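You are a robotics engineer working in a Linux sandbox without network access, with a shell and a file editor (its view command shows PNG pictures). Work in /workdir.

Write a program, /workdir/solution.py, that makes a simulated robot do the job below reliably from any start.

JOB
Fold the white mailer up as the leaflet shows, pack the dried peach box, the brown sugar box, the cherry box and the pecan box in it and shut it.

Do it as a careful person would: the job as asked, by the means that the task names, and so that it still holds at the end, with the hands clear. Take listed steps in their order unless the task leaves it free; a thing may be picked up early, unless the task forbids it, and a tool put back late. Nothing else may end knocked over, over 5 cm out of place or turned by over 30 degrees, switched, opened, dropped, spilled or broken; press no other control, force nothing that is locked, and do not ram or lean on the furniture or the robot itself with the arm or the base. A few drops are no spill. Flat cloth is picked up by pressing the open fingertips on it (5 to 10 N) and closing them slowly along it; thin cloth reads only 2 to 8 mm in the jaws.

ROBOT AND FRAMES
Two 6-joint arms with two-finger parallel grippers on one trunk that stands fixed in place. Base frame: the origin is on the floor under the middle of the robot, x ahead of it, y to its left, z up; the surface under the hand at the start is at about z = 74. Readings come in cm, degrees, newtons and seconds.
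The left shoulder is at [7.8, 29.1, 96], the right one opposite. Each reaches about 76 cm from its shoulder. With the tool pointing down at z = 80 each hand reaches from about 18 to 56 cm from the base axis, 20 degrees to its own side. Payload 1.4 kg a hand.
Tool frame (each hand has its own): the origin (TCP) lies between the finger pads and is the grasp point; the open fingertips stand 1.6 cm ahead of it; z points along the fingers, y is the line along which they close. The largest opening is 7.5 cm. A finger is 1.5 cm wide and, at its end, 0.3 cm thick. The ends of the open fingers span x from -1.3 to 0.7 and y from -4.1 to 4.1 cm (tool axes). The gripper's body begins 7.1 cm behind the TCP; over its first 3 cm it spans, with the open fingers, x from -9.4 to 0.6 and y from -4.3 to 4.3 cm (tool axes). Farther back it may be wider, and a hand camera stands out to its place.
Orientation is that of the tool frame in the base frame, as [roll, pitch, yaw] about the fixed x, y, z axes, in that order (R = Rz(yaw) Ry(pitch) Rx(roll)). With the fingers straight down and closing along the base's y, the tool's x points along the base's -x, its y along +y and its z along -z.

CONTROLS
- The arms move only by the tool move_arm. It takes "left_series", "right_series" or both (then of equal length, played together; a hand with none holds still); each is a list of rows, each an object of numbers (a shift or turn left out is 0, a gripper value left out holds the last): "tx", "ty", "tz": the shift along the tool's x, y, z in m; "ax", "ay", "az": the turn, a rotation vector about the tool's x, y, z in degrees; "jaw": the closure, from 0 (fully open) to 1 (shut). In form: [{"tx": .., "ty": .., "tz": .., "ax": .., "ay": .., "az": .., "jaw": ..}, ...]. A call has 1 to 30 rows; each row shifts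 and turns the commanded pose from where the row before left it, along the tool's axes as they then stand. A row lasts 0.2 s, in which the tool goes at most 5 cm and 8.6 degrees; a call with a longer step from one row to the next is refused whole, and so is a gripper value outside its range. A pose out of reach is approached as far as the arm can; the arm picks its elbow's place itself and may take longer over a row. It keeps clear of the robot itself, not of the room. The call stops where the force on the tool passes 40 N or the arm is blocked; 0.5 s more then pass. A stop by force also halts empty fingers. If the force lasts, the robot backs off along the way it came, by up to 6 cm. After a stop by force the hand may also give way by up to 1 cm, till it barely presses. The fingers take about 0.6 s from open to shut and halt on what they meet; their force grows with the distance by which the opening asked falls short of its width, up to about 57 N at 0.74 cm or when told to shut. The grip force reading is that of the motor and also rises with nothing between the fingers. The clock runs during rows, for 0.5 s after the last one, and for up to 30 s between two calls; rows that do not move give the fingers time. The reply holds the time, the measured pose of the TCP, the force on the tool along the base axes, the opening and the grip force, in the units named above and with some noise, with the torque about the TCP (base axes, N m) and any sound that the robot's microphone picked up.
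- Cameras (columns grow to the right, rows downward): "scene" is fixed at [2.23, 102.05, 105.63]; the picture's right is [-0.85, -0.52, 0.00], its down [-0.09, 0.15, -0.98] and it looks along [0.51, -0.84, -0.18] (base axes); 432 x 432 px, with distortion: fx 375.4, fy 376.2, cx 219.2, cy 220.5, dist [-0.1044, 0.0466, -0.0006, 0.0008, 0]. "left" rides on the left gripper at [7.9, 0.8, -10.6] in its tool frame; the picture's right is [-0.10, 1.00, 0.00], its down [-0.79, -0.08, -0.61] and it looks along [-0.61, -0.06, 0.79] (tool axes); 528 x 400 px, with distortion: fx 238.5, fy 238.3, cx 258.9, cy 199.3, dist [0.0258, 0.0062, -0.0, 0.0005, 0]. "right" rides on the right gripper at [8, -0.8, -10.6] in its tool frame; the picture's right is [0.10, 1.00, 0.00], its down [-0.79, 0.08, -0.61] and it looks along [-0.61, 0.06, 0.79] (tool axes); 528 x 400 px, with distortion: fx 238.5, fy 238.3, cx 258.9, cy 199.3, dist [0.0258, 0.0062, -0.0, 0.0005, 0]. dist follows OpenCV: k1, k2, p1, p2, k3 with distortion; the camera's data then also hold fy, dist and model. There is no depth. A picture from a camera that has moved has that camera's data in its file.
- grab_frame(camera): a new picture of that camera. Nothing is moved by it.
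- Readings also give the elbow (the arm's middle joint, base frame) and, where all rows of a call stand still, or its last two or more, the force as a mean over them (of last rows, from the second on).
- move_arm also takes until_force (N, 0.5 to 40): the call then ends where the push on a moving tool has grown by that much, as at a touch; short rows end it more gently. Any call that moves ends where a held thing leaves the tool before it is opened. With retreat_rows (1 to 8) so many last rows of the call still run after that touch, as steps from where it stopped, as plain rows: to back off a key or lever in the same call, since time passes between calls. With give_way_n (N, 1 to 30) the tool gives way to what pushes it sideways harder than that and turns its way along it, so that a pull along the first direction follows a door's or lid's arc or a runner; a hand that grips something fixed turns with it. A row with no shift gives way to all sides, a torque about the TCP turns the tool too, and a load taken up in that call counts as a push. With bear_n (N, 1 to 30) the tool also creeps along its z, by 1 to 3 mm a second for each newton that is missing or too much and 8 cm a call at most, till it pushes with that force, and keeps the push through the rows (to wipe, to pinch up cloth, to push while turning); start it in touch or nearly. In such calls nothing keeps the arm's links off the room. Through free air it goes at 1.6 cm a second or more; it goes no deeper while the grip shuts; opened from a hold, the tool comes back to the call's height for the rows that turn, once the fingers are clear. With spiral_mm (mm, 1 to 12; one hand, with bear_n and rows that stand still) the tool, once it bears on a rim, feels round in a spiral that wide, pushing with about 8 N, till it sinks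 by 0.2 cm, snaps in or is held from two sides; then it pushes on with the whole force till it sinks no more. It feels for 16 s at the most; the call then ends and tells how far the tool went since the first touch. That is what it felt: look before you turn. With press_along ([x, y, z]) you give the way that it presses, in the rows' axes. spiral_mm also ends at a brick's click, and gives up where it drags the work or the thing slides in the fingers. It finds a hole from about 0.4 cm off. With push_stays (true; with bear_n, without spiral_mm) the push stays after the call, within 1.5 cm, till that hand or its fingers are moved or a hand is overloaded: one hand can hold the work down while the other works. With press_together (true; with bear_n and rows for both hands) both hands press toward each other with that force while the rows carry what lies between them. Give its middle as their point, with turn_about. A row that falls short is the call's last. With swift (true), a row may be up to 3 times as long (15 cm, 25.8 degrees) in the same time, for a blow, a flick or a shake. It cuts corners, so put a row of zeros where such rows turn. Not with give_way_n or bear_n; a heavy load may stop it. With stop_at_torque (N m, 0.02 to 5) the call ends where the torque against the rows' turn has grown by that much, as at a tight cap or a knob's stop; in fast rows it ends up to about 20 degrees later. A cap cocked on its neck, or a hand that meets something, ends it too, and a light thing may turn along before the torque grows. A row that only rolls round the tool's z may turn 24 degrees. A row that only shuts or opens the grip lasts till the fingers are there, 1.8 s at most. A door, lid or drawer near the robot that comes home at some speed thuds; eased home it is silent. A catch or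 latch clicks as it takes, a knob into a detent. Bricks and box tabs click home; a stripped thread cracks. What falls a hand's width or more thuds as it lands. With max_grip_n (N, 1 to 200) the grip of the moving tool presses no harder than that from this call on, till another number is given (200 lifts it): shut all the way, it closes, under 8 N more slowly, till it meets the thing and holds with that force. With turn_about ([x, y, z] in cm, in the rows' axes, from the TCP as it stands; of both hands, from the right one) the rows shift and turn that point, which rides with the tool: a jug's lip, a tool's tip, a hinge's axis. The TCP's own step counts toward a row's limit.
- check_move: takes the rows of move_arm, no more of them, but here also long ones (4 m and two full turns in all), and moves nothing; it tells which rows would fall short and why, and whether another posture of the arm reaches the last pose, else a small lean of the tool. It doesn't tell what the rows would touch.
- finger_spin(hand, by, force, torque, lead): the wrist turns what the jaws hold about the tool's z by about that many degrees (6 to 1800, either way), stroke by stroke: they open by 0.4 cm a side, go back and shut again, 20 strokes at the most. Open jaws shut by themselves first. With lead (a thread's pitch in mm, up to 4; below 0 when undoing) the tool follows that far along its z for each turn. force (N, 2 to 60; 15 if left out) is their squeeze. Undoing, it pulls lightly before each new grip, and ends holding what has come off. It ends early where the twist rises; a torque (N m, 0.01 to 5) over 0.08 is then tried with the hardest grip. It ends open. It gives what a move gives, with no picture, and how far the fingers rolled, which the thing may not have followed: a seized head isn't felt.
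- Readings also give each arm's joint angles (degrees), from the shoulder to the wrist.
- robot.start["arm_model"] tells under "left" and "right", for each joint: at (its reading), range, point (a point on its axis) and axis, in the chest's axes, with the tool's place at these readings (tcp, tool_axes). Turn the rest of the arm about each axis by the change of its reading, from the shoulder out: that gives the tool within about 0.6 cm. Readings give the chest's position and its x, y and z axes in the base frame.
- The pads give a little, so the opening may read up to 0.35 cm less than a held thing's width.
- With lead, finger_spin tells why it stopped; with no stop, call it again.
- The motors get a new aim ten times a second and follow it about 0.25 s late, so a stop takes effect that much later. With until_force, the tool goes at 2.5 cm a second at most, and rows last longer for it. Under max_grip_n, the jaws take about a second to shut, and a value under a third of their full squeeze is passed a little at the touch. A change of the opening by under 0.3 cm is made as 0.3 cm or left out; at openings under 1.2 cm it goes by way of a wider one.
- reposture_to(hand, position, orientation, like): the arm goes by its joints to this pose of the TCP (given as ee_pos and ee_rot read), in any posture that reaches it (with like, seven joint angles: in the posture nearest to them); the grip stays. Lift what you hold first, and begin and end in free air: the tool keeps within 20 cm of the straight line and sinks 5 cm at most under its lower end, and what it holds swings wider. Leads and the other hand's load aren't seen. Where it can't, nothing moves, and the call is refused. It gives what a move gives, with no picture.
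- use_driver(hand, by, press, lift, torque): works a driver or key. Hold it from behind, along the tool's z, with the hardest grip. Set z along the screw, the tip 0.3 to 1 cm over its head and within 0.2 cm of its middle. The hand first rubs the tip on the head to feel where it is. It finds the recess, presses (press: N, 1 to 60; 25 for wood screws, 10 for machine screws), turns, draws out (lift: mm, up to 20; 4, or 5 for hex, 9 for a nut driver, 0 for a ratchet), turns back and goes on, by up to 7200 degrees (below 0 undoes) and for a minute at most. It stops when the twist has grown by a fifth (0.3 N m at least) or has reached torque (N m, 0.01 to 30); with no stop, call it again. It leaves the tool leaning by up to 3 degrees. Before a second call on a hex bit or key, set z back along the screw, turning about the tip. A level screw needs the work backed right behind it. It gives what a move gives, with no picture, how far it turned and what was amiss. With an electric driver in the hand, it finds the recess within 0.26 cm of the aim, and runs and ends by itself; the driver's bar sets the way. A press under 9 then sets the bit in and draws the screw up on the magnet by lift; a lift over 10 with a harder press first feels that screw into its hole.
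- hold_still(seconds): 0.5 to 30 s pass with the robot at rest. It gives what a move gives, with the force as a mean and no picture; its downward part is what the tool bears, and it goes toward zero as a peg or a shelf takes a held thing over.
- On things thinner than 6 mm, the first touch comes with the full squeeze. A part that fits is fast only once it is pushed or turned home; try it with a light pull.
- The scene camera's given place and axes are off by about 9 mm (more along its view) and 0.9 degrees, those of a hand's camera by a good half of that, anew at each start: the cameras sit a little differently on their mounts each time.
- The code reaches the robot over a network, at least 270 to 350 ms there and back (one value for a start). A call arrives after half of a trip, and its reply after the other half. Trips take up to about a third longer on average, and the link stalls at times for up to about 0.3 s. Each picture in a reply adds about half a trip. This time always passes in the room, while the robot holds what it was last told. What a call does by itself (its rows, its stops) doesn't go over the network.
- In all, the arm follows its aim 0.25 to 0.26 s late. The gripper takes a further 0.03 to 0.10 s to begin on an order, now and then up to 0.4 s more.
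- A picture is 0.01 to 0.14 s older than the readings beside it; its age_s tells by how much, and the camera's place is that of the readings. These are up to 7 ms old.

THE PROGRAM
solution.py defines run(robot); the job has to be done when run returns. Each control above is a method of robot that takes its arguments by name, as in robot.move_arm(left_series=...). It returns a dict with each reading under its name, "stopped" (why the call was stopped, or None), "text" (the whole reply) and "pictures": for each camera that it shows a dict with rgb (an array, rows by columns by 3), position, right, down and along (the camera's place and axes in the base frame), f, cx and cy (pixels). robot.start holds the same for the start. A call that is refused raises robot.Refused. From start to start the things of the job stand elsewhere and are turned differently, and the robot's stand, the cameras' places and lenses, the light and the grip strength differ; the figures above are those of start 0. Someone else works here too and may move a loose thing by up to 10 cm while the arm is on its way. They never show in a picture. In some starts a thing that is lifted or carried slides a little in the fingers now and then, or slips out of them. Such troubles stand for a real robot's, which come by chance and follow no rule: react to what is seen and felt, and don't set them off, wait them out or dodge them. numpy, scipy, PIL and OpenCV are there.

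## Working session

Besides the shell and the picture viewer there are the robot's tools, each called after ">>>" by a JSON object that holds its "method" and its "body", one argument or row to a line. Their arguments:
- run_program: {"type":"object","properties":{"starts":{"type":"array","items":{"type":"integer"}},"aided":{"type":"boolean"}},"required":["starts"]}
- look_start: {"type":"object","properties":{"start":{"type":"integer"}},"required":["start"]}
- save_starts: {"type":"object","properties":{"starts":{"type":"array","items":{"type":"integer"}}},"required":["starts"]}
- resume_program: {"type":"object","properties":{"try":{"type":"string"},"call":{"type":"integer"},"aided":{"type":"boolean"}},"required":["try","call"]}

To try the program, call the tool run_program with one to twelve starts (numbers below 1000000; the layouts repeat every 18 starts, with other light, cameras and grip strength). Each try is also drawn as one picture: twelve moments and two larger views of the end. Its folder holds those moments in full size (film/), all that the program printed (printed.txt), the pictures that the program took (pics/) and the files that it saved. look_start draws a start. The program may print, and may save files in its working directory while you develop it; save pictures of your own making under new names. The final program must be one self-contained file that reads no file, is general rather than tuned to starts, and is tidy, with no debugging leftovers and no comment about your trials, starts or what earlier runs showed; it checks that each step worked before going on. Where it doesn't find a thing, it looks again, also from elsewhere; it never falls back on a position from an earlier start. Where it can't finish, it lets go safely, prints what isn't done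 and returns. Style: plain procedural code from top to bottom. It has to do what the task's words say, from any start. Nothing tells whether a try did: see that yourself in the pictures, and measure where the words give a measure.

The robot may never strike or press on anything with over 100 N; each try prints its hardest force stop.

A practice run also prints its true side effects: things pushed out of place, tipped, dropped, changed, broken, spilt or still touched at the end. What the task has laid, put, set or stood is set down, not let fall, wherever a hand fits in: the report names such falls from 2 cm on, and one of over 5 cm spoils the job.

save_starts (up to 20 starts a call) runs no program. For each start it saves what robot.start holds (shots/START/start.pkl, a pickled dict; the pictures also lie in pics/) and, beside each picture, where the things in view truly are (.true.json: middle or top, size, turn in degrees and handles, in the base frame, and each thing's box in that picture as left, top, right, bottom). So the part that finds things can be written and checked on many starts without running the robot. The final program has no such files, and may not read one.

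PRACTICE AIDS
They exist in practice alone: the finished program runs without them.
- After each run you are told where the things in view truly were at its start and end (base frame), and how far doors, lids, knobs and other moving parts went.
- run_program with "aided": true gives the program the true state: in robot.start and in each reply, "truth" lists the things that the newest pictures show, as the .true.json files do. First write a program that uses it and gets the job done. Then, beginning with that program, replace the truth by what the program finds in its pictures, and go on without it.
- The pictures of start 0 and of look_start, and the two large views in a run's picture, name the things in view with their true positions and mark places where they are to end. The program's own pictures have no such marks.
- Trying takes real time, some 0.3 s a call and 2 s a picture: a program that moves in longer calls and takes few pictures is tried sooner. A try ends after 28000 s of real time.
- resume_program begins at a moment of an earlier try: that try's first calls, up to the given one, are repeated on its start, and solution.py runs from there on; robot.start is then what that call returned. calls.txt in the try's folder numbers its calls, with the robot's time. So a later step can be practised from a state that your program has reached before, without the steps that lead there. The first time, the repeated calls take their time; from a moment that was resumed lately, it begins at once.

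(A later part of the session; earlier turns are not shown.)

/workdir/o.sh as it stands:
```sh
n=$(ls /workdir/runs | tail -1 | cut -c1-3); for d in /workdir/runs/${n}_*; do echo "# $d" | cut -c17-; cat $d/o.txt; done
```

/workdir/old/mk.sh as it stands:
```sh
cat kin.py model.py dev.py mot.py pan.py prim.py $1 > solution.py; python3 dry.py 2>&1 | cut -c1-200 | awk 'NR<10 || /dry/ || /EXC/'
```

>>> {"method": "run_program", "body": {
  "starts": [0,1,5,15],
  "aided": true
}}

```text
start 0: the program ran to its end; ended at 526 s after 215 calls; force stops 0; side effects: none; picture: runs/084_start0/film.png
truly, at the start (base frame, cm): white mailer middle [32.7, 3.9, 74.1], turned -121.0 degrees; dried peach box middle [41.7, 36.2, 75.2], turned 7.0 degrees; white mailer inside top [33.0, 3.7, 74.3], turned -121.0 degrees; brown sugar box middle [65.2, -26.3, 75.2], turned 140.0 degrees; cherry box middle [58.5, 17.9, 75.0], turned 167.0 degrees; pecan box middle [48.6, -32.9, 75.0], turned 155.0 degrees; white mailer right back ear middle [34.7, -11.6, 74.1], turned to 0.0 degrees (shut 90.0, open 0.0); white mailer right outer wall middle [25.7, -7.7, 74.1], turned to -0.0 degrees (shut 90.0, open 0.0); white mailer right wall top middle [23.7, -11.1, 74.1], turned to 0.0 degrees (shut 90.0, open 0.0); white mailer right inner wall middle [21.7, -14.5, 74.1], turned to 0.0 degrees (shut 90.0, open 0.0); white mailer right lid wing middle [43.5, -15.9, 74.1], turned to 0.0 degrees (shut 90.0, open 0.0); white mailer left front ear middle [30.7, 19.4, 74.1], turned to -0.0 degrees (shut 90.0, open 0.0); white mailer back wall middle [41.1, -1.2, 74.1], turned to -0.0 degrees (shut 90.0, open 0.0); white mailer front wall middle [24.3, 8.9, 74.1],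 turned to 0.0 degrees (shut 90.0, open 0.0); white mailer right front ear middle [18.1, -1.7, 74.1], turned to -0.0 degrees (shut 90.0, open 0.0); white mailer left outer wall middle [39.6, 15.4, 74.1], turned to 0.0 degrees (shut 90.0, open 0.0)
truly, at the end (base frame, cm): white mailer middle [40.2, -3.8, 74.1], turned -94.0 degrees; dried peach box middle [41.7, 36.2, 75.2], turned 7.0 degrees; white mailer inside top [40.6, -3.8, 74.3], turned -94.0 degrees; brown sugar box middle [42.4, -39.1, 75.2], turned -179.0 degrees; cherry box middle [30.2, 38.4, 75.0], turned 119.0 degrees; pecan box middle [31.5, -39.1, 75.0], turned -179.0 degrees; white mailer left inner wall middle [41.0, 7.2, 81.8], turned to 68.3 degrees (shut 90.0, open 0.0); white mailer left lid wing middle [52.5, 6.6, 85.6], turned to 22.0 degrees (shut 90.0, open 0.0); white mailer left wall top middle [41.3, 10.5, 80.2], turned to 40.2 degrees (shut 90.0, open 0.0); white mailer right lid wing middle [51.4, -16.1, 84.7], turned to 0.1 degrees (shut 90.0, open 0.0); white mailer right front ear middle [32.5, -15.5, 77.6], turned to -4.4 degrees (shut 90.0, open 0.0); white mailer left outer wall middle [41.1, 8.3, 77.0], turned to 51.5 degrees (shut 90.0, open 0.0); white mailer left back ear middle [44.7, 5.4, 78.0], turned to 89.5 degrees (shut 90.0, open 0.0); white mailer left front ear middle [37.0, 6.2, 78.0], turned to 86.1 degrees (shut 90.0, open 0.0); white mailer right back ear middle [47.7, -16.0, 77.4], turned to -40.6 degrees (shut 90.0, open 0.0); white mailer lid middle [52.2, -4.7, 84.7], turned to -49.8 degrees (shut 90.0, open 0.0)
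truly, parts that move: white mailer right back ear turns from 90 (shut) to 0 (open) degrees: 0 at the start, -78.9 to 0.1 on the way, -40.6 at the end; white mailer right outer wall turns from 90 (shut) to 0 (open) degrees: -0 at the start, -0 to 1.5 on the way, 0 at the end; white mailer right wall top turns from 90 (shut) to 0 (open) degrees: 0 at the start, 0 to 0.1 on the way, 0.1 at the end; white mailer right inner wall turns from 90 (shut) to 0 (open) degrees: 0 at the start, 0 to 0 on the way, 0 at the end; white mailer right lid wing turns from 90 (shut) to 0 (open) degrees: 0 at the start, 0 to 0.1 on the way, 0.1 at the end; white mailer left front ear turns from 90 (shut) to 0 (open) degrees: -0 at the start, -16.3 to 167 on the way, 86.1 at the end; white mailer back wall turns from 90 (shut) to 0 (open) degrees: -0 at the start, -0 to 161.9 on the way, 86 at the end; white mailer front wall turns from 90 (shut) to 0 (open) degrees: 0 at the start, 0 to 142.5 on the way, 81.4 at the end

start 1: the program ran to its end; ended at 685 s after 279 calls; force stops 0; side effects: none; picture: runs/084_start1/film.png
truly, at the start (base frame, cm): white mailer middle [33.1, -0.4, 74.1], turned -111.0 degrees; dried peach box middle [51.2, 32.6, 75.2], turned -70.0 degrees; white mailer inside top [33.5, -0.5, 74.3], turned -111.0 degrees; brown sugar box middle [29.3, -29.9, 75.2], turned 107.0 degrees; cherry box middle [31.5, 33.0, 75.0], turned -136.0 degrees; pecan box middle [46.8, -31.1, 75.0], turned 48.0 degrees; white mailer left front ear middle [28.5, 14.5, 74.1], turned to -0.0 degrees (shut 90.0, open 0.0); white mailer left outer wall middle [38.0, 12.2, 74.1], turned to 0.0 degrees (shut 90.0, open 0.0); white mailer left wall top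 middle [39.4, 16.0, 74.1], turned to 0.0 degrees (shut 90.0, open 0.0); white mailer left inner wall middle [40.8, 19.6, 74.1], turned to 0.0 degrees (shut 90.0, open 0.0); white mailer front wall middle [24.0, 3.1, 74.1], turned to 0.0 degrees (shut 90.0, open 0.0); white mailer right outer wall middle [28.3, -13.0, 74.1], turned to -0.0 degrees (shut 90.0, open 0.0); white mailer right wall top middle [26.9, -16.7, 74.1], turned to 0.0 degrees (shut 90.0, open 0.0); white mailer right inner wall middle [25.5, -20.4, 74.1], turned to 0.0 degrees (shut 90.0, open 0.0); white mailer right back ear middle [37.8, -15.3, 74.1], turned to 0.0 degrees (shut 90.0, open 0.0); white mailer left back ear middle [46.6, 7.6, 74.1], turned to 0.0 degrees (shut 90.0, open 0.0)
truly, at the end (base frame, cm): white mailer middle [40.7, -0.5, 74.1], turned -93.0 degrees; dried peach box middle [42.8, 39.0, 75.2], turned 0.0 degrees; white mailer inside top [41.1, -0.5, 74.3], turned -93.0 degrees; brown sugar box middle [38.5, -38.9, 75.2], turned -180.0 degrees; cherry box middle [32.2, 38.8, 75.0], turned -180.0 degrees; pecan box middle [46.6, -44.0, 75.0], turned 1.0 degrees; white mailer left lid wing middle [51.5, 10.2, 86.1], turned to 20.9 degrees (shut 90.0, open 0.0); white mailer left wall top middle [41.3, 9.0, 81.5], turned to 81.2 degrees (shut 90.0, open 0.0); white mailer right wall top middle [40.1, -10.0, 81.5], turned to 80.3 degrees (shut 90.0, open 0.0); white mailer right lid wing middle [50.8, -12.5, 85.4], turned to 1.3 degrees (shut 90.0, open 0.0); white mailer left outer wall middle [41.3, 9.4, 77.8], turned to 89.7 degrees (shut 90.0, open 0.0); white mailer left inner wall middle [41.2, 8.7, 78.0], turned to 98.2 degrees (shut 90.0, open 0.0); white mailer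 left front ear middle [37.9, 9.2, 77.7], turned to 89.6 degrees (shut 90.0, open 0.0); white mailer left back ear middle [44.7, 8.8, 77.7], turned to 89.6 degrees (shut 90.0, open 0.0); white mailer right outer wall middle [40.1, -10.3, 77.8], turned to 89.7 degrees (shut 90.0, open 0.0); white mailer right inner wall middle [40.2, -9.6, 78.0], turned to 99.0 degrees (shut 90.0, open 0.0)
truly, parts that move: white mailer left front ear turns from 90 (shut) to 0 (open) degrees: -0 at the start, -75.9 to 160.3 on the way, 89.6 at the end; white mailer left outer wall turns from 90 (shut) to 0 (open) degrees: 0 at the start, 0 to 90.8 on the way, 89.7 at the end; white mailer left wall top turns from 90 (shut) to 0 (open) degrees: 0 at the start, 0 to 91.7 on the way, 81.2 at the end; white mailer left inner wall turns from 90 (shut) to 0 (open) degrees: 0 at the start, 0 to 109.5 on the way, 98.2 at the end; white mailer front wall turns from 90 (shut) to 0 (open) degrees: 0 at the start, 0 to 160.7 on the way, 89.6 at the end; white mailer right outer wall turns from 90 (shut) to 0 (open) degrees: -0 at the start, -0.5 to 90.3 on the way, 89.7 at the end; white mailer right wall top turns from 90 (shut) to 0 (open) degrees: 0 at the start, 0 to 99.8 on the way, 80.3 at the end; white mailer right inner wall turns from 90 (shut) to 0 (open) degrees: 0 at the start, 0 to 109.6 on the way, 99 at the end

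start 5: the program ran to its end; ended at 336 s after 142 calls; force stops 0; side effects: none; picture: runs/084_start5/film.png
truly, at the start (base frame, cm): white mailer middle [39.6, -4.9, 74.1], turned -103.0 degrees; dried peach box middle [57.0, 34.0, 75.2], turned 83.0 degrees; white mailer inside top [40.0, -5.0, 74.3], turned -103.0 degrees; brown sugar box middle [52.3, -26.9, 75.2], turned 175.0 degrees; cherry box middle [50.6, 23.7, 75.0], turned 6.0 degrees; pecan box middle [33.8, -37.4, 75.0], turned -101.0 degrees; white mailer right front ear middle [27.5, -14.7, 74.1], turned to -0.0 degrees (shut 90.0, open 0.0); white mailer right outer wall middle [36.6, -18.1, 74.1], turned to -0.0 degrees (shut 90.0, open 0.0); white mailer right wall top middle [35.7, -21.9, 74.1], turned to 0.0 degrees (shut 90.0, open 0.0); white mailer front wall middle [30.1, -2.7, 74.1], turned to 0.0 degrees (shut 90.0, open 0.0); white mailer right inner wall middle [34.9, -25.8, 74.1], turned to 0.0 degrees (shut 90.0, open 0.0); white mailer right back ear middle [46.3, -19.0, 74.1], turned to 0.0 degrees (shut 90.0, open 0.0); white mailer back wall middle [49.2, -7.1, 74.1], turned to -0.0 degrees (shut 90.0, open 0.0); white mailer left front ear middle [32.9, 9.2, 74.1], turned to -0.0 degrees (shut 90.0, open 0.0); white mailer left outer wall middle [42.6, 8.3, 74.1], turned to 0.0 degrees (shut 90.0, open 0.0); white mailer right lid wing middle [56.0, -20.4, 74.1], turned to 0.0 degrees (shut 90.0, open 0.0)
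truly, at the end (base frame, cm): white mailer middle [40.5, -1.1, 74.1], turned -87.0 degrees; dried peach box middle [43.8, 38.5, 75.2], turned -1.0 degrees; white mailer inside top [40.9, -1.0, 74.3], turned -87.0 degrees; brown sugar box middle [44.8, -39.2, 75.2], turned -180.0 degrees; cherry box middle [33.0, 38.5, 75.0], turned -1.0 degrees; white mailer left lid wing middle [54.3, 10.9, 84.6], turned to 20.4 degrees (shut 90.0, open 0.0); white mailer right lid wing middle [56.2, -11.8, 84.0], turned to 0.1 degrees (shut 90.0, open 0.0); white mailer left back ear middle [48.6, 11.6, 76.6], turned to 0.0 degrees (shut 90.0, open 0.0); white mailer right back ear middle [49.7, -12.9, 76.7], turned to 0.9 degrees (shut 90.0, open 0.0); white mailer left outer wall middle [39.9, 12.4, 74.2], turned to 0.4 degrees (shut 90.0, open 0.0); white mailer left wall top middle [39.7, 16.4, 74.2], turned to 0.0 degrees (shut 90.0, open 0.0); white mailer right outer wall middle [41.2, -14.5, 74.2], turned to 0.5 degrees (shut 90.0, open 0.0); white mailer right front ear middle [31.9, -13.7, 75.9], turned to 1.3 degrees (shut 90.0, open 0.0); white mailer right wall top middle [41.4, -18.5, 74.2], turned to 0.4 degrees (shut 90.0, open 0.0); white mailer left inner wall middle [39.5, 20.3, 74.2], turned to 0.0 degrees (shut 90.0, open 0.0); white mailer left front ear middle [30.7, 10.7, 75.8], turned to 0.0 degrees (shut 90.0, open 0.0)
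truly, parts that move: white mailer right front ear turns from 90 (shut) to 0 (open) degrees: -0 at the start, -0 to 3.3 on the way, 1.3 at the end; white mailer right outer wall turns from 90 (shut) to 0 (open) degrees: -0 at the start, -0 to 1.6 on the way, 0.5 at the end; white mailer right wall top turns from 90 (shut) to 0 (open) degrees: 0 at the start, 0 to 0.4 on the way, 0.4 at the end; white mailer front wall turns from 90 (shut) to 0 (open) degrees: 0 at the start, 0 to 70.8 on the way, 28.7 at the end; white mailer right inner wall turns from 90 (shut) to 0 (open) degrees: 0 at the start, 0 to 0.2 on the way, 0.2 at the end; white mailer right back ear turns from 90 (shut) to 0 (open) degrees: 0 at the start, 0 to 0.9 on the way, 0.9 at the end; white mailer back wall turns from 90 (shut) to 0 (open) degrees: -0 at the start, -0 to 98.1 on the way, 44.7 at the end; white mailer left front ear turns from 90 (shut) to 0 (open) degrees: -0 at the start, -0 to -0 on the way, 0 at the end

start 15: the program ran to its end; ended at 381 s after 160 calls; force stops 0; side effects: none; picture: runs/084_start15/film.png
truly, at the start (base frame, cm): white mailer middle [27.2, 4.2, 74.1], turned -75.0 degrees; dried peach box middle [43.4, 36.2, 75.2], turned 34.0 degrees; white mailer inside top [27.6, 4.3, 74.3], turned -75.0 degrees; brown sugar box middle [64.0, -14.3, 75.2], turned 101.0 degrees; cherry box middle [53.9, 28.2, 75.0], turned 144.0 degrees; pecan box middle [45.7, -24.2, 75.0], turned -177.0 degrees; white mailer left back ear middle [33.3, 18.6, 74.1], turned to 0.0 degrees (shut 90.0, open 0.0); white mailer left lid wing middle [42.9, 20.4, 74.1], turned to 0.0 degrees (shut 90.0, open 0.0); white mailer back wall middle [36.7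, 6.8, 74.1], turned to -0.0 degrees (shut 90.0, open 0.0); white mailer left outer wall middle [23.6, 17.2, 74.1], turned to 0.0 degrees (shut 90.0, open 0.0); white mailer lid middle [46.0, 9.4, 74.1], turned to -0.0 degrees (shut 90.0, open 0.0); white mailer left wall top middle [22.6, 21.1, 74.1], turned to 0.0 degrees (shut 90.0, open 0.0); white mailer left inner wall middle [21.5, 24.9, 74.1], turned to 0.0 degrees (shut 90.0, open 0.0); white mailer tuck flap middle [54.9, 11.8, 74.1], turned to -0.0 degrees (shut 90.0, open 0.0); white mailer right back ear middle [39.8, -5.0, 74.1], turned to 0.0 degrees (shut 90.0, open 0.0); white mailer right lid wing middle [49.0, -1.6, 74.1], turned to 0.0 degrees (shut 90.0, open 0.0)
truly, at the end (base frame, cm): white mailer middle [39.8, -0.8, 74.1], turned -87.0 degrees; dried peach box middle [43.2, 38.9, 75.2], turned 0.0 degrees; white mailer inside top [40.2, -0.8, 74.3], turned -87.0 degrees; brown sugar box middle [42.5, -38.9, 75.2], turned 0.0 degrees; cherry box middle [32.0, 39.1, 75.0], turned -179.0 degrees; pecan box middle [31.9, -38.7, 75.0], turned -179.0 degrees; white mailer left lid wing middle [53.2, 11.1, 84.8], turned to 22.0 degrees (shut 90.0, open 0.0); white mailer right lid wing middle [55.2, -11.5, 84.1], turned to 0.1 degrees (shut 90.0, open 0.0); white mailer left back ear middle [47.8, 11.9, 76.6], turned to 0.2 degrees (shut 90.0, open 0.0); white mailer right back ear middle [49.0, -12.6, 76.7], turned to 1.2 degrees (shut 90.0, open 0.0); white mailer right outer wall middle [40.5, -14.3, 74.2], turned to 0.5 degrees (shut 90.0, open 0.0); white mailer right front ear middle [31.2, -13.5, 75.9], turned to 1.2 degrees (shut 90.0, open 0.0); white mailer left outer wall middle [39.1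, 12.7, 74.2], turned to 0.5 degrees (shut 90.0, open 0.0); white mailer left wall top middle [38.9, 16.6, 74.2], turned to 0.0 degrees (shut 90.0, open 0.0); white mailer right wall top middle [40.7, -18.3, 74.2], turned to 0.1 degrees (shut 90.0, open 0.0); white mailer left inner wall middle [38.7, 20.6, 74.2], turned to -0.0 degrees (shut 90.0, open 0.0)
truly, parts that move: white mailer left back ear turns from 90 (shut) to 0 (open) degrees: 0 at the start, 0 to 0.2 on the way, 0.2 at the end; white mailer left lid wing turns from 90 (shut) to 0 (open) degrees: 0 at the start, 0 to 48.2 on the way, 22 at the end; white mailer back wall turns from 90 (shut) to 0 (open) degrees: -0 at the start, -0 to 97.9 on the way, 44.8 at the end; white mailer left outer wall turns from 90 (shut) to 0 (open) degrees: 0 at the start, 0 to 1.4 on the way, 0.5 at the end; white mailer lid turns from 90 (shut) to 0 (open) degrees: -0 at the start, -22.5 to 44.1 on the way, 8.6 at the end; white mailer left wall top turns from 90 (shut) to 0 (open) degrees: 0 at the start, 0 to 0 on the way, 0 at the end; white mailer left inner wall turns from 90 (shut) to 0 (open) degrees: 0 at the start, 0 to 0 on the way, -0 at the end; white mailer tuck flap turns from 90 (shut) to 0 (open) degrees: -0 at the start, -0 to -0 on the way, 0 at the end
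```

```bash
cd /workdir && sh o.sh
```

```text
084_start0
43 cal 100 0.4 tips 1.2 x 2.0 M(32.7 3.9 0.0 -30.7) 
72 see cherry 0.00 
95 == parked 
106 == drag_blank M(24.7 0.4 0.1 -2.3) 
111 load (19.9 15.2 0.0) 
112 pried (20.0 13.1 4.8)(0.1 -4.3 -3.0) lW=49 
114 grip lW=41 l(20.6 11.9 2.8) e(0.1 0.8 0.7) F(0 -3 -1) w0.21 
125 floor F=29 B=43 L=8 lW=35 M(39.3 -1.0 0.0 -0.6) l(13.9 11.5 12.0) e(-0.1 0.2 -0.2) F(1 -0 1) w0.21 r(-2.4 -0.4 0.7) e(0.5 -0.4 0.4) F(2 0 -17) 
132 over B=162 L=-88 lbe=-79 lW=19 rbe=-79 l(-0.4 11.9 9.4) e(-0.4 0.2 0.4) F(1 -4 -19) w0.23 
146 == raise_back_wall B=89 L=-45 lbe=-45 lW=23 rbe=-45 
149 over F=142 B=87 lfe=-16 rfe=-16 M(40.3 -1.2 0.0 -2.9) l(-2.8 4.6 2.3) e(-1.7 -0.2 0.5) F(5 -1 -16) 
159 == raise_front_wall F=81 lfe=-4 rfe=-4 
162 brace r(-0.3 3.6 0.7) e(-0.3 -0.4 0.1) F(1 -1 -13) w7.41 
165 pinch B=85 L=-56 lbe=161 lW=34 l(5.9 6.2 2.9) e(0.2 0.9 -0.2) F(1 -4 -2) w1.63 
170 brace F=80 B=87 lbe=93 lW=25 r(-0.2 3.7 0.9) e(-0.2 -0.3 0.3) F(1 -2 -19) w7.43 
173 pinch lfe=167 M(40.6 -1.5 0.0 -4.6) l(-5.7 5.8 2.9) e(-0.0 0.3 -0.0) F(-0 -1 -0) w1.59 
182 == fold_ears B=86 L=-49 lfe=86 M(40.8 -1.7 0.0 -6.9) 
186 load (-0.4 25.0 -0.0) 
187 pried (-0.4 21.4 6.6)(-0.6 -3.1 -0.7) lt=38 lI=20 
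189 under lt=14 lI=5 l(0.3 23.8 0.6) e(-0.2 0.7 0.3) F(1 -3 -2) 
194 up lfe=94 lO=90 lt=67 lI=23 l(-0.8 8.3 5.6) e(-0.4 0.0 -0.1) F(-0 -1 -2) w7.47 
198 STOP stopped in row 6 (left hand): the held thing left the tool; the commanded pose is now the measured one F=82 lt=72 lI=72 
201 roll163 lI=91 l(-0.9 9.1 2.4) e(-0.5 -0.1 -0.8) F(-0 -3 4) w3.86 
203 STOP stopped in row 6 (left hand): the held thing left the tool; the commanded pose is now the measured one F=83 lfe=90 lbe=90 lt=68 lI=112 
204 roll180 l(-0.8 9.9 2.9) e(-0.5 -0.1 -0.3) F(-0 -1 3) w2.07 
206 click l(-0.6 9.8 2.7) e(-0.3 -0.0 -0.3) F(-0 -0 -1) w1.45 
215 == roll_side_wall F=81 L=-50 lfe=86 lO=52 lt=40 lI=68 lW=22 rbe=-41 M(40.2 -3.8 0.0 -4.0) 
EXC 215 Unfinished('lock the left wall') main:1323>fold_mailer:1247>achieve:1226
END real 599 cpu 15
084_start1
43 cal 113 0.4 tips 0.9 x 2.5 M(33.1 -0.4 0.0 -21.2) 
107 == parked 
118 == drag_blank M(26.4 0.0 0.1 -1.1) 
123 load (19.9 15.2 0.1) 
124 pried (20.1 13.3 4.7)(-0.1 -4.5 -2.3) lW=45 
126 grip lW=40 l(20.6 11.7 2.8) e(0.1 0.6 0.6) F(1 -3 -2) w0.22 
137 floor F=29 B=41 L=9 lW=35 M(39.6 -0.6 0.0 0.0) l(13.6 11.5 12.0) e(-0.3 0.2 -0.2) F(1 -1 1) w0.22 r(-2.9 -0.3 0.4) e(0.0 -0.3 0.1) F(2 1 -15) 
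144 over B=162 L=-89 lbe=-79 lW=18 rbe=-79 l(-0.8 11.9 9.4) e(-0.9 0.2 0.5) F(2 -5 -20) w0.22 
158 == raise_back_wall B=89 L=-45 lbe=-45 lW=21 rbe=-45 
161 over F=160 lfe=-71 rfe=-71 l(-1.0 4.3 2.6) e(-0.0 -0.5 0.7) F(4 -1 -16) 
171 == raise_front_wall F=90 lfe=-40 rfe=-40 
174 brace F=84 B=87 r(-0.4 3.9 0.6) e(-0.4 -0.1 0.0) F(0 -1 -13) w7.47 
177 pinch B=85 L=-58 lbe=160 lW=31 l(5.8 6.3 3.0) e(0.0 0.9 -0.1) F(1 -4 -2) w1.64 
182 brace F=81 B=86 lbe=93 lW=21 rfe=-36 M(39.3 -0.9 0.1 0.6) r(-0.7 4.3 0.6) e(-0.7 0.3 0.1) F(1 -2 -19) w7.45 
185 pinch B=85 lfe=160 M(39.9 -1.5 0.0 -4.0) l(-5.4 5.9 3.0) e(0.3 0.4 0.0) F(-1 -3 -1) w1.82 
194 == fold_ears L=-52 lfe=84 
198 load (-0.2 24.9 0.1) 
199 pried (-0.2 21.5 6.5)(-0.2 -3.5 -1.5) lt=41 lI=16 
201 under lt=15 lI=1 l(0.2 23.8 0.4) e(-0.3 0.7 0.0) F(1 -3 -2) 
206 up F=82 lfe=92 lO=90 lt=72 lI=17 l(-0.6 8.4 5.6) e(-0.3 0.2 -0.1) F(0 -2 -4) w7.49 
212 STOP stopped in row 6 (left hand): the held thing left the tool; the commanded pose is now the measured one F=85 lt=91 lI=72 
213 roll163 l(-0.7 9.0 2.8) e(-0.4 -0.2 -0.5) F(0 -3 1) w3.8 
215 roll180 lbe=90 lt=70 lI=110 l(-0.6 9.8 3.0) e(-0.3 -0.2 -0.1) F(0 -1 -0) w2.16 
217 click lt=80 lI=100 l(-0.4 9.6 2.7) e(-0.1 -0.2 -0.3) F(-0 -0 -2) w1.53 heard: click, click
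226 == roll_side_wall F=88 lfe=90 
228 clamp B=88 l(-1.1 9.5 4.2) e(0.0 0.1 -0.1) F(-0 1 -10) w0.86 
231 pinch B=89 rbe=152 M(40.4 -1.2 0.2 -4.0) r(5.9 6.2 2.2) e(0.1 0.8 -0.8) F(-0 -3 -1) w1.98 
238 pinch F=89 rfe=167 rbe=88 r(-5.6 5.8 2.6) e(0.1 0.3 -0.3) F(-1 0 0) w1.55 
248 == fold_ears L=-49 rfe=88 
250 clamp M(40.4 -0.9 0.0 -4.6) l(-1.1 9.5 4.1) e(0.0 0.0 -0.2) F(-0 1 -10) w0.86 
252 load (-0.6 24.9 -0.1) 
253 pried (-0.2 21.8 6.1)(-0.3 3.4 0.9) rO=5 rt=33 rI=15 
255 under rO=-0 rt=11 rI=1 r(-0.1 23.9 0.1) e(-0.5 0.8 -0.2) F(2 -5 -3) 
260 up rO=90 rt=84 rI=12 r(-0.9 8.4 5.0) e(-0.6 0.2 -0.7) F(-0 0 0) w7.49 
264 roll163 rfe=90 rt=93 rI=69 M(40.6 -0.6 0.1 -4.0) r(-0.9 8.6 2.3) e(-0.5 -0.7 -1.0) F(0 -2 2) w3.92 
266 STOP stopped in row 5 (right hand): the held thing left the tool; the commanded pose is now the measured one rt=73 rI=107 
267 roll180 r(-0.6 9.5 2.5) e(-0.3 -0.5 -0.7) F(-0 -1 2) w2.16 
269 click rt=80 rI=100 r(-0.5 9.2 2.4) e(-0.1 -0.6 -0.6) F(-0 1 -1) w1.49 heard: click, click
279 == roll_side_wall 
END real 866 cpu 21
084_start15
43 cal 77 0.5 tips 0.8 x 2.1 M(27.2 4.2 0.0 15.7) 
109 == parked 
120 == drag_blank M(26.0 0.2 0.1 0.6) 
125 load (19.9 15.1 -0.0) 
126 pried (20.0 13.0 4.8)(0.2 -4.1 -2.4) lW=48 
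128 grip lW=41 l(20.6 12.0 3.0) e(0.1 0.9 0.8) F(1 -4 -2) w0.22 
139 floor F=29 B=41 L=9 lW=36 M(39.4 -0.9 0.0 0.0) l(13.7 11.5 11.9) e(-0.2 0.2 -0.2) F(1 -1 1) w0.22 r(-2.7 -0.1 0.5) e(0.3 -0.1 0.2) F(2 0 -17) 
146 over B=69 L=26 lW=23 l(5.7 12.1 13.4) e(5.5 0.4 4.4) F(-4 1 -21) w0.22 
160 == raise_back_wall B=45 L=9 M(39.8 -0.8 0.0 2.9) 
EXC 160 Unfinished('raise the back wall') main:1323>fold_mailer:1243>achieve:1226
END real 420 cpu 15
084_start5
43 cal 61 0.5 tips 0.5 x 2.2 M(39.6 -4.9 0.0 -12.8) 
91 == parked 
102 == drag_blank M(26.9 0.0 0.1 0.6) 
107 load (19.9 15.1 0.2) 
108 pried (20.0 13.2 4.7)(0.2 -4.3 -1.9) lW=44 
110 grip lW=40 l(20.4 11.8 2.8) e(-0.0 0.7 0.6) F(-0 -2 -1) w0.2 
121 floor F=29 B=40 L=10 lW=35 M(40.3 -1.1 0.0 -0.6) l(13.6 11.4 11.7) e(-0.4 0.1 -0.4) F(0 0 1) w0.2 r(-3.2 -0.2 0.3) e(-0.2 -0.2 0.0) F(2 1 -16) 
128 over B=74 L=19 lW=21 l(5.6 11.8 13.8) e(5.4 0.1 4.7) F(-2 0 -25) w0.2 
142 == raise_back_wall B=45 L=6 M(40.5 -1.1 0.0 2.9) 
EXC 142 Unfinished('raise the back wall') main:1323>fold_mailer:1243>achieve:1226
END real 373 cpu 15
```

```bash
cd /workdir; ls; wc -l src/*.py; cat mk.sh o.sh x1.py ed.py
```

```text
CAL.pkl
V.pkl
an.py
cal1.py
dev.py
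dry.py
ed.py
fit0.py
kin.py
lab.py
mk.sh
model.py
mont.py
mot.py
o.sh
o.txt
old
pan.py
pics
prim.py
prim_v1.py
pv.py
q.py
runs
shots
show.py
solution.py
src
start0
t4.py
t5.py
t6.py
t7.py
t8.py
tt.py
v
x1.py
x2.py
  177 src/a_base.py
  198 src/b_motion.py
   98 src/c_mailer.py
  230 src/d_calib.py
   66 src/dev.py
   61 src/e_goods.py
  146 src/f_handling.py
   25 src/g_look.py
  267 src/h_walls.py
   47 src/k_job.py
 1315 total
cat src/[a-z]_*.py src/dev.py $1 > solution.py; python3 dry.py $2 2>&1 | cut -c1-200 | awk 'NR<25 || /END/ || /EXC/'
n=$(ls /workdir/runs | tail -1 | cut -c1-3); for d in /workdir/runs/${n}_*; do echo "# $d" | cut -c17-; cat $d/o.txt; done
def main(robot):
    connect(robot)
    calibrate()
    survey(GOODS)
    for name in sorted(GOODS, key=lambda n: PLACES[n][0]):
        if not is_parked(name): park(name)
    snap('parked')
    fold_mailer()
def rep(f,a,b,n=1):
    s=open('src/'+f).read(); assert s.count(a)>=1 and (n==0 or s.count(a)==n),(f,a,s.count(a)); open('src/'+f,'w').write(s.replace(a,b))
def cut(f,a,b,new):
    s=open('src/'+f).read(); i=s.index(a); j=s.index(b,i+1) if b else len(s); open('src/'+f,'w').write(s[:i]+new+s[j:])
```

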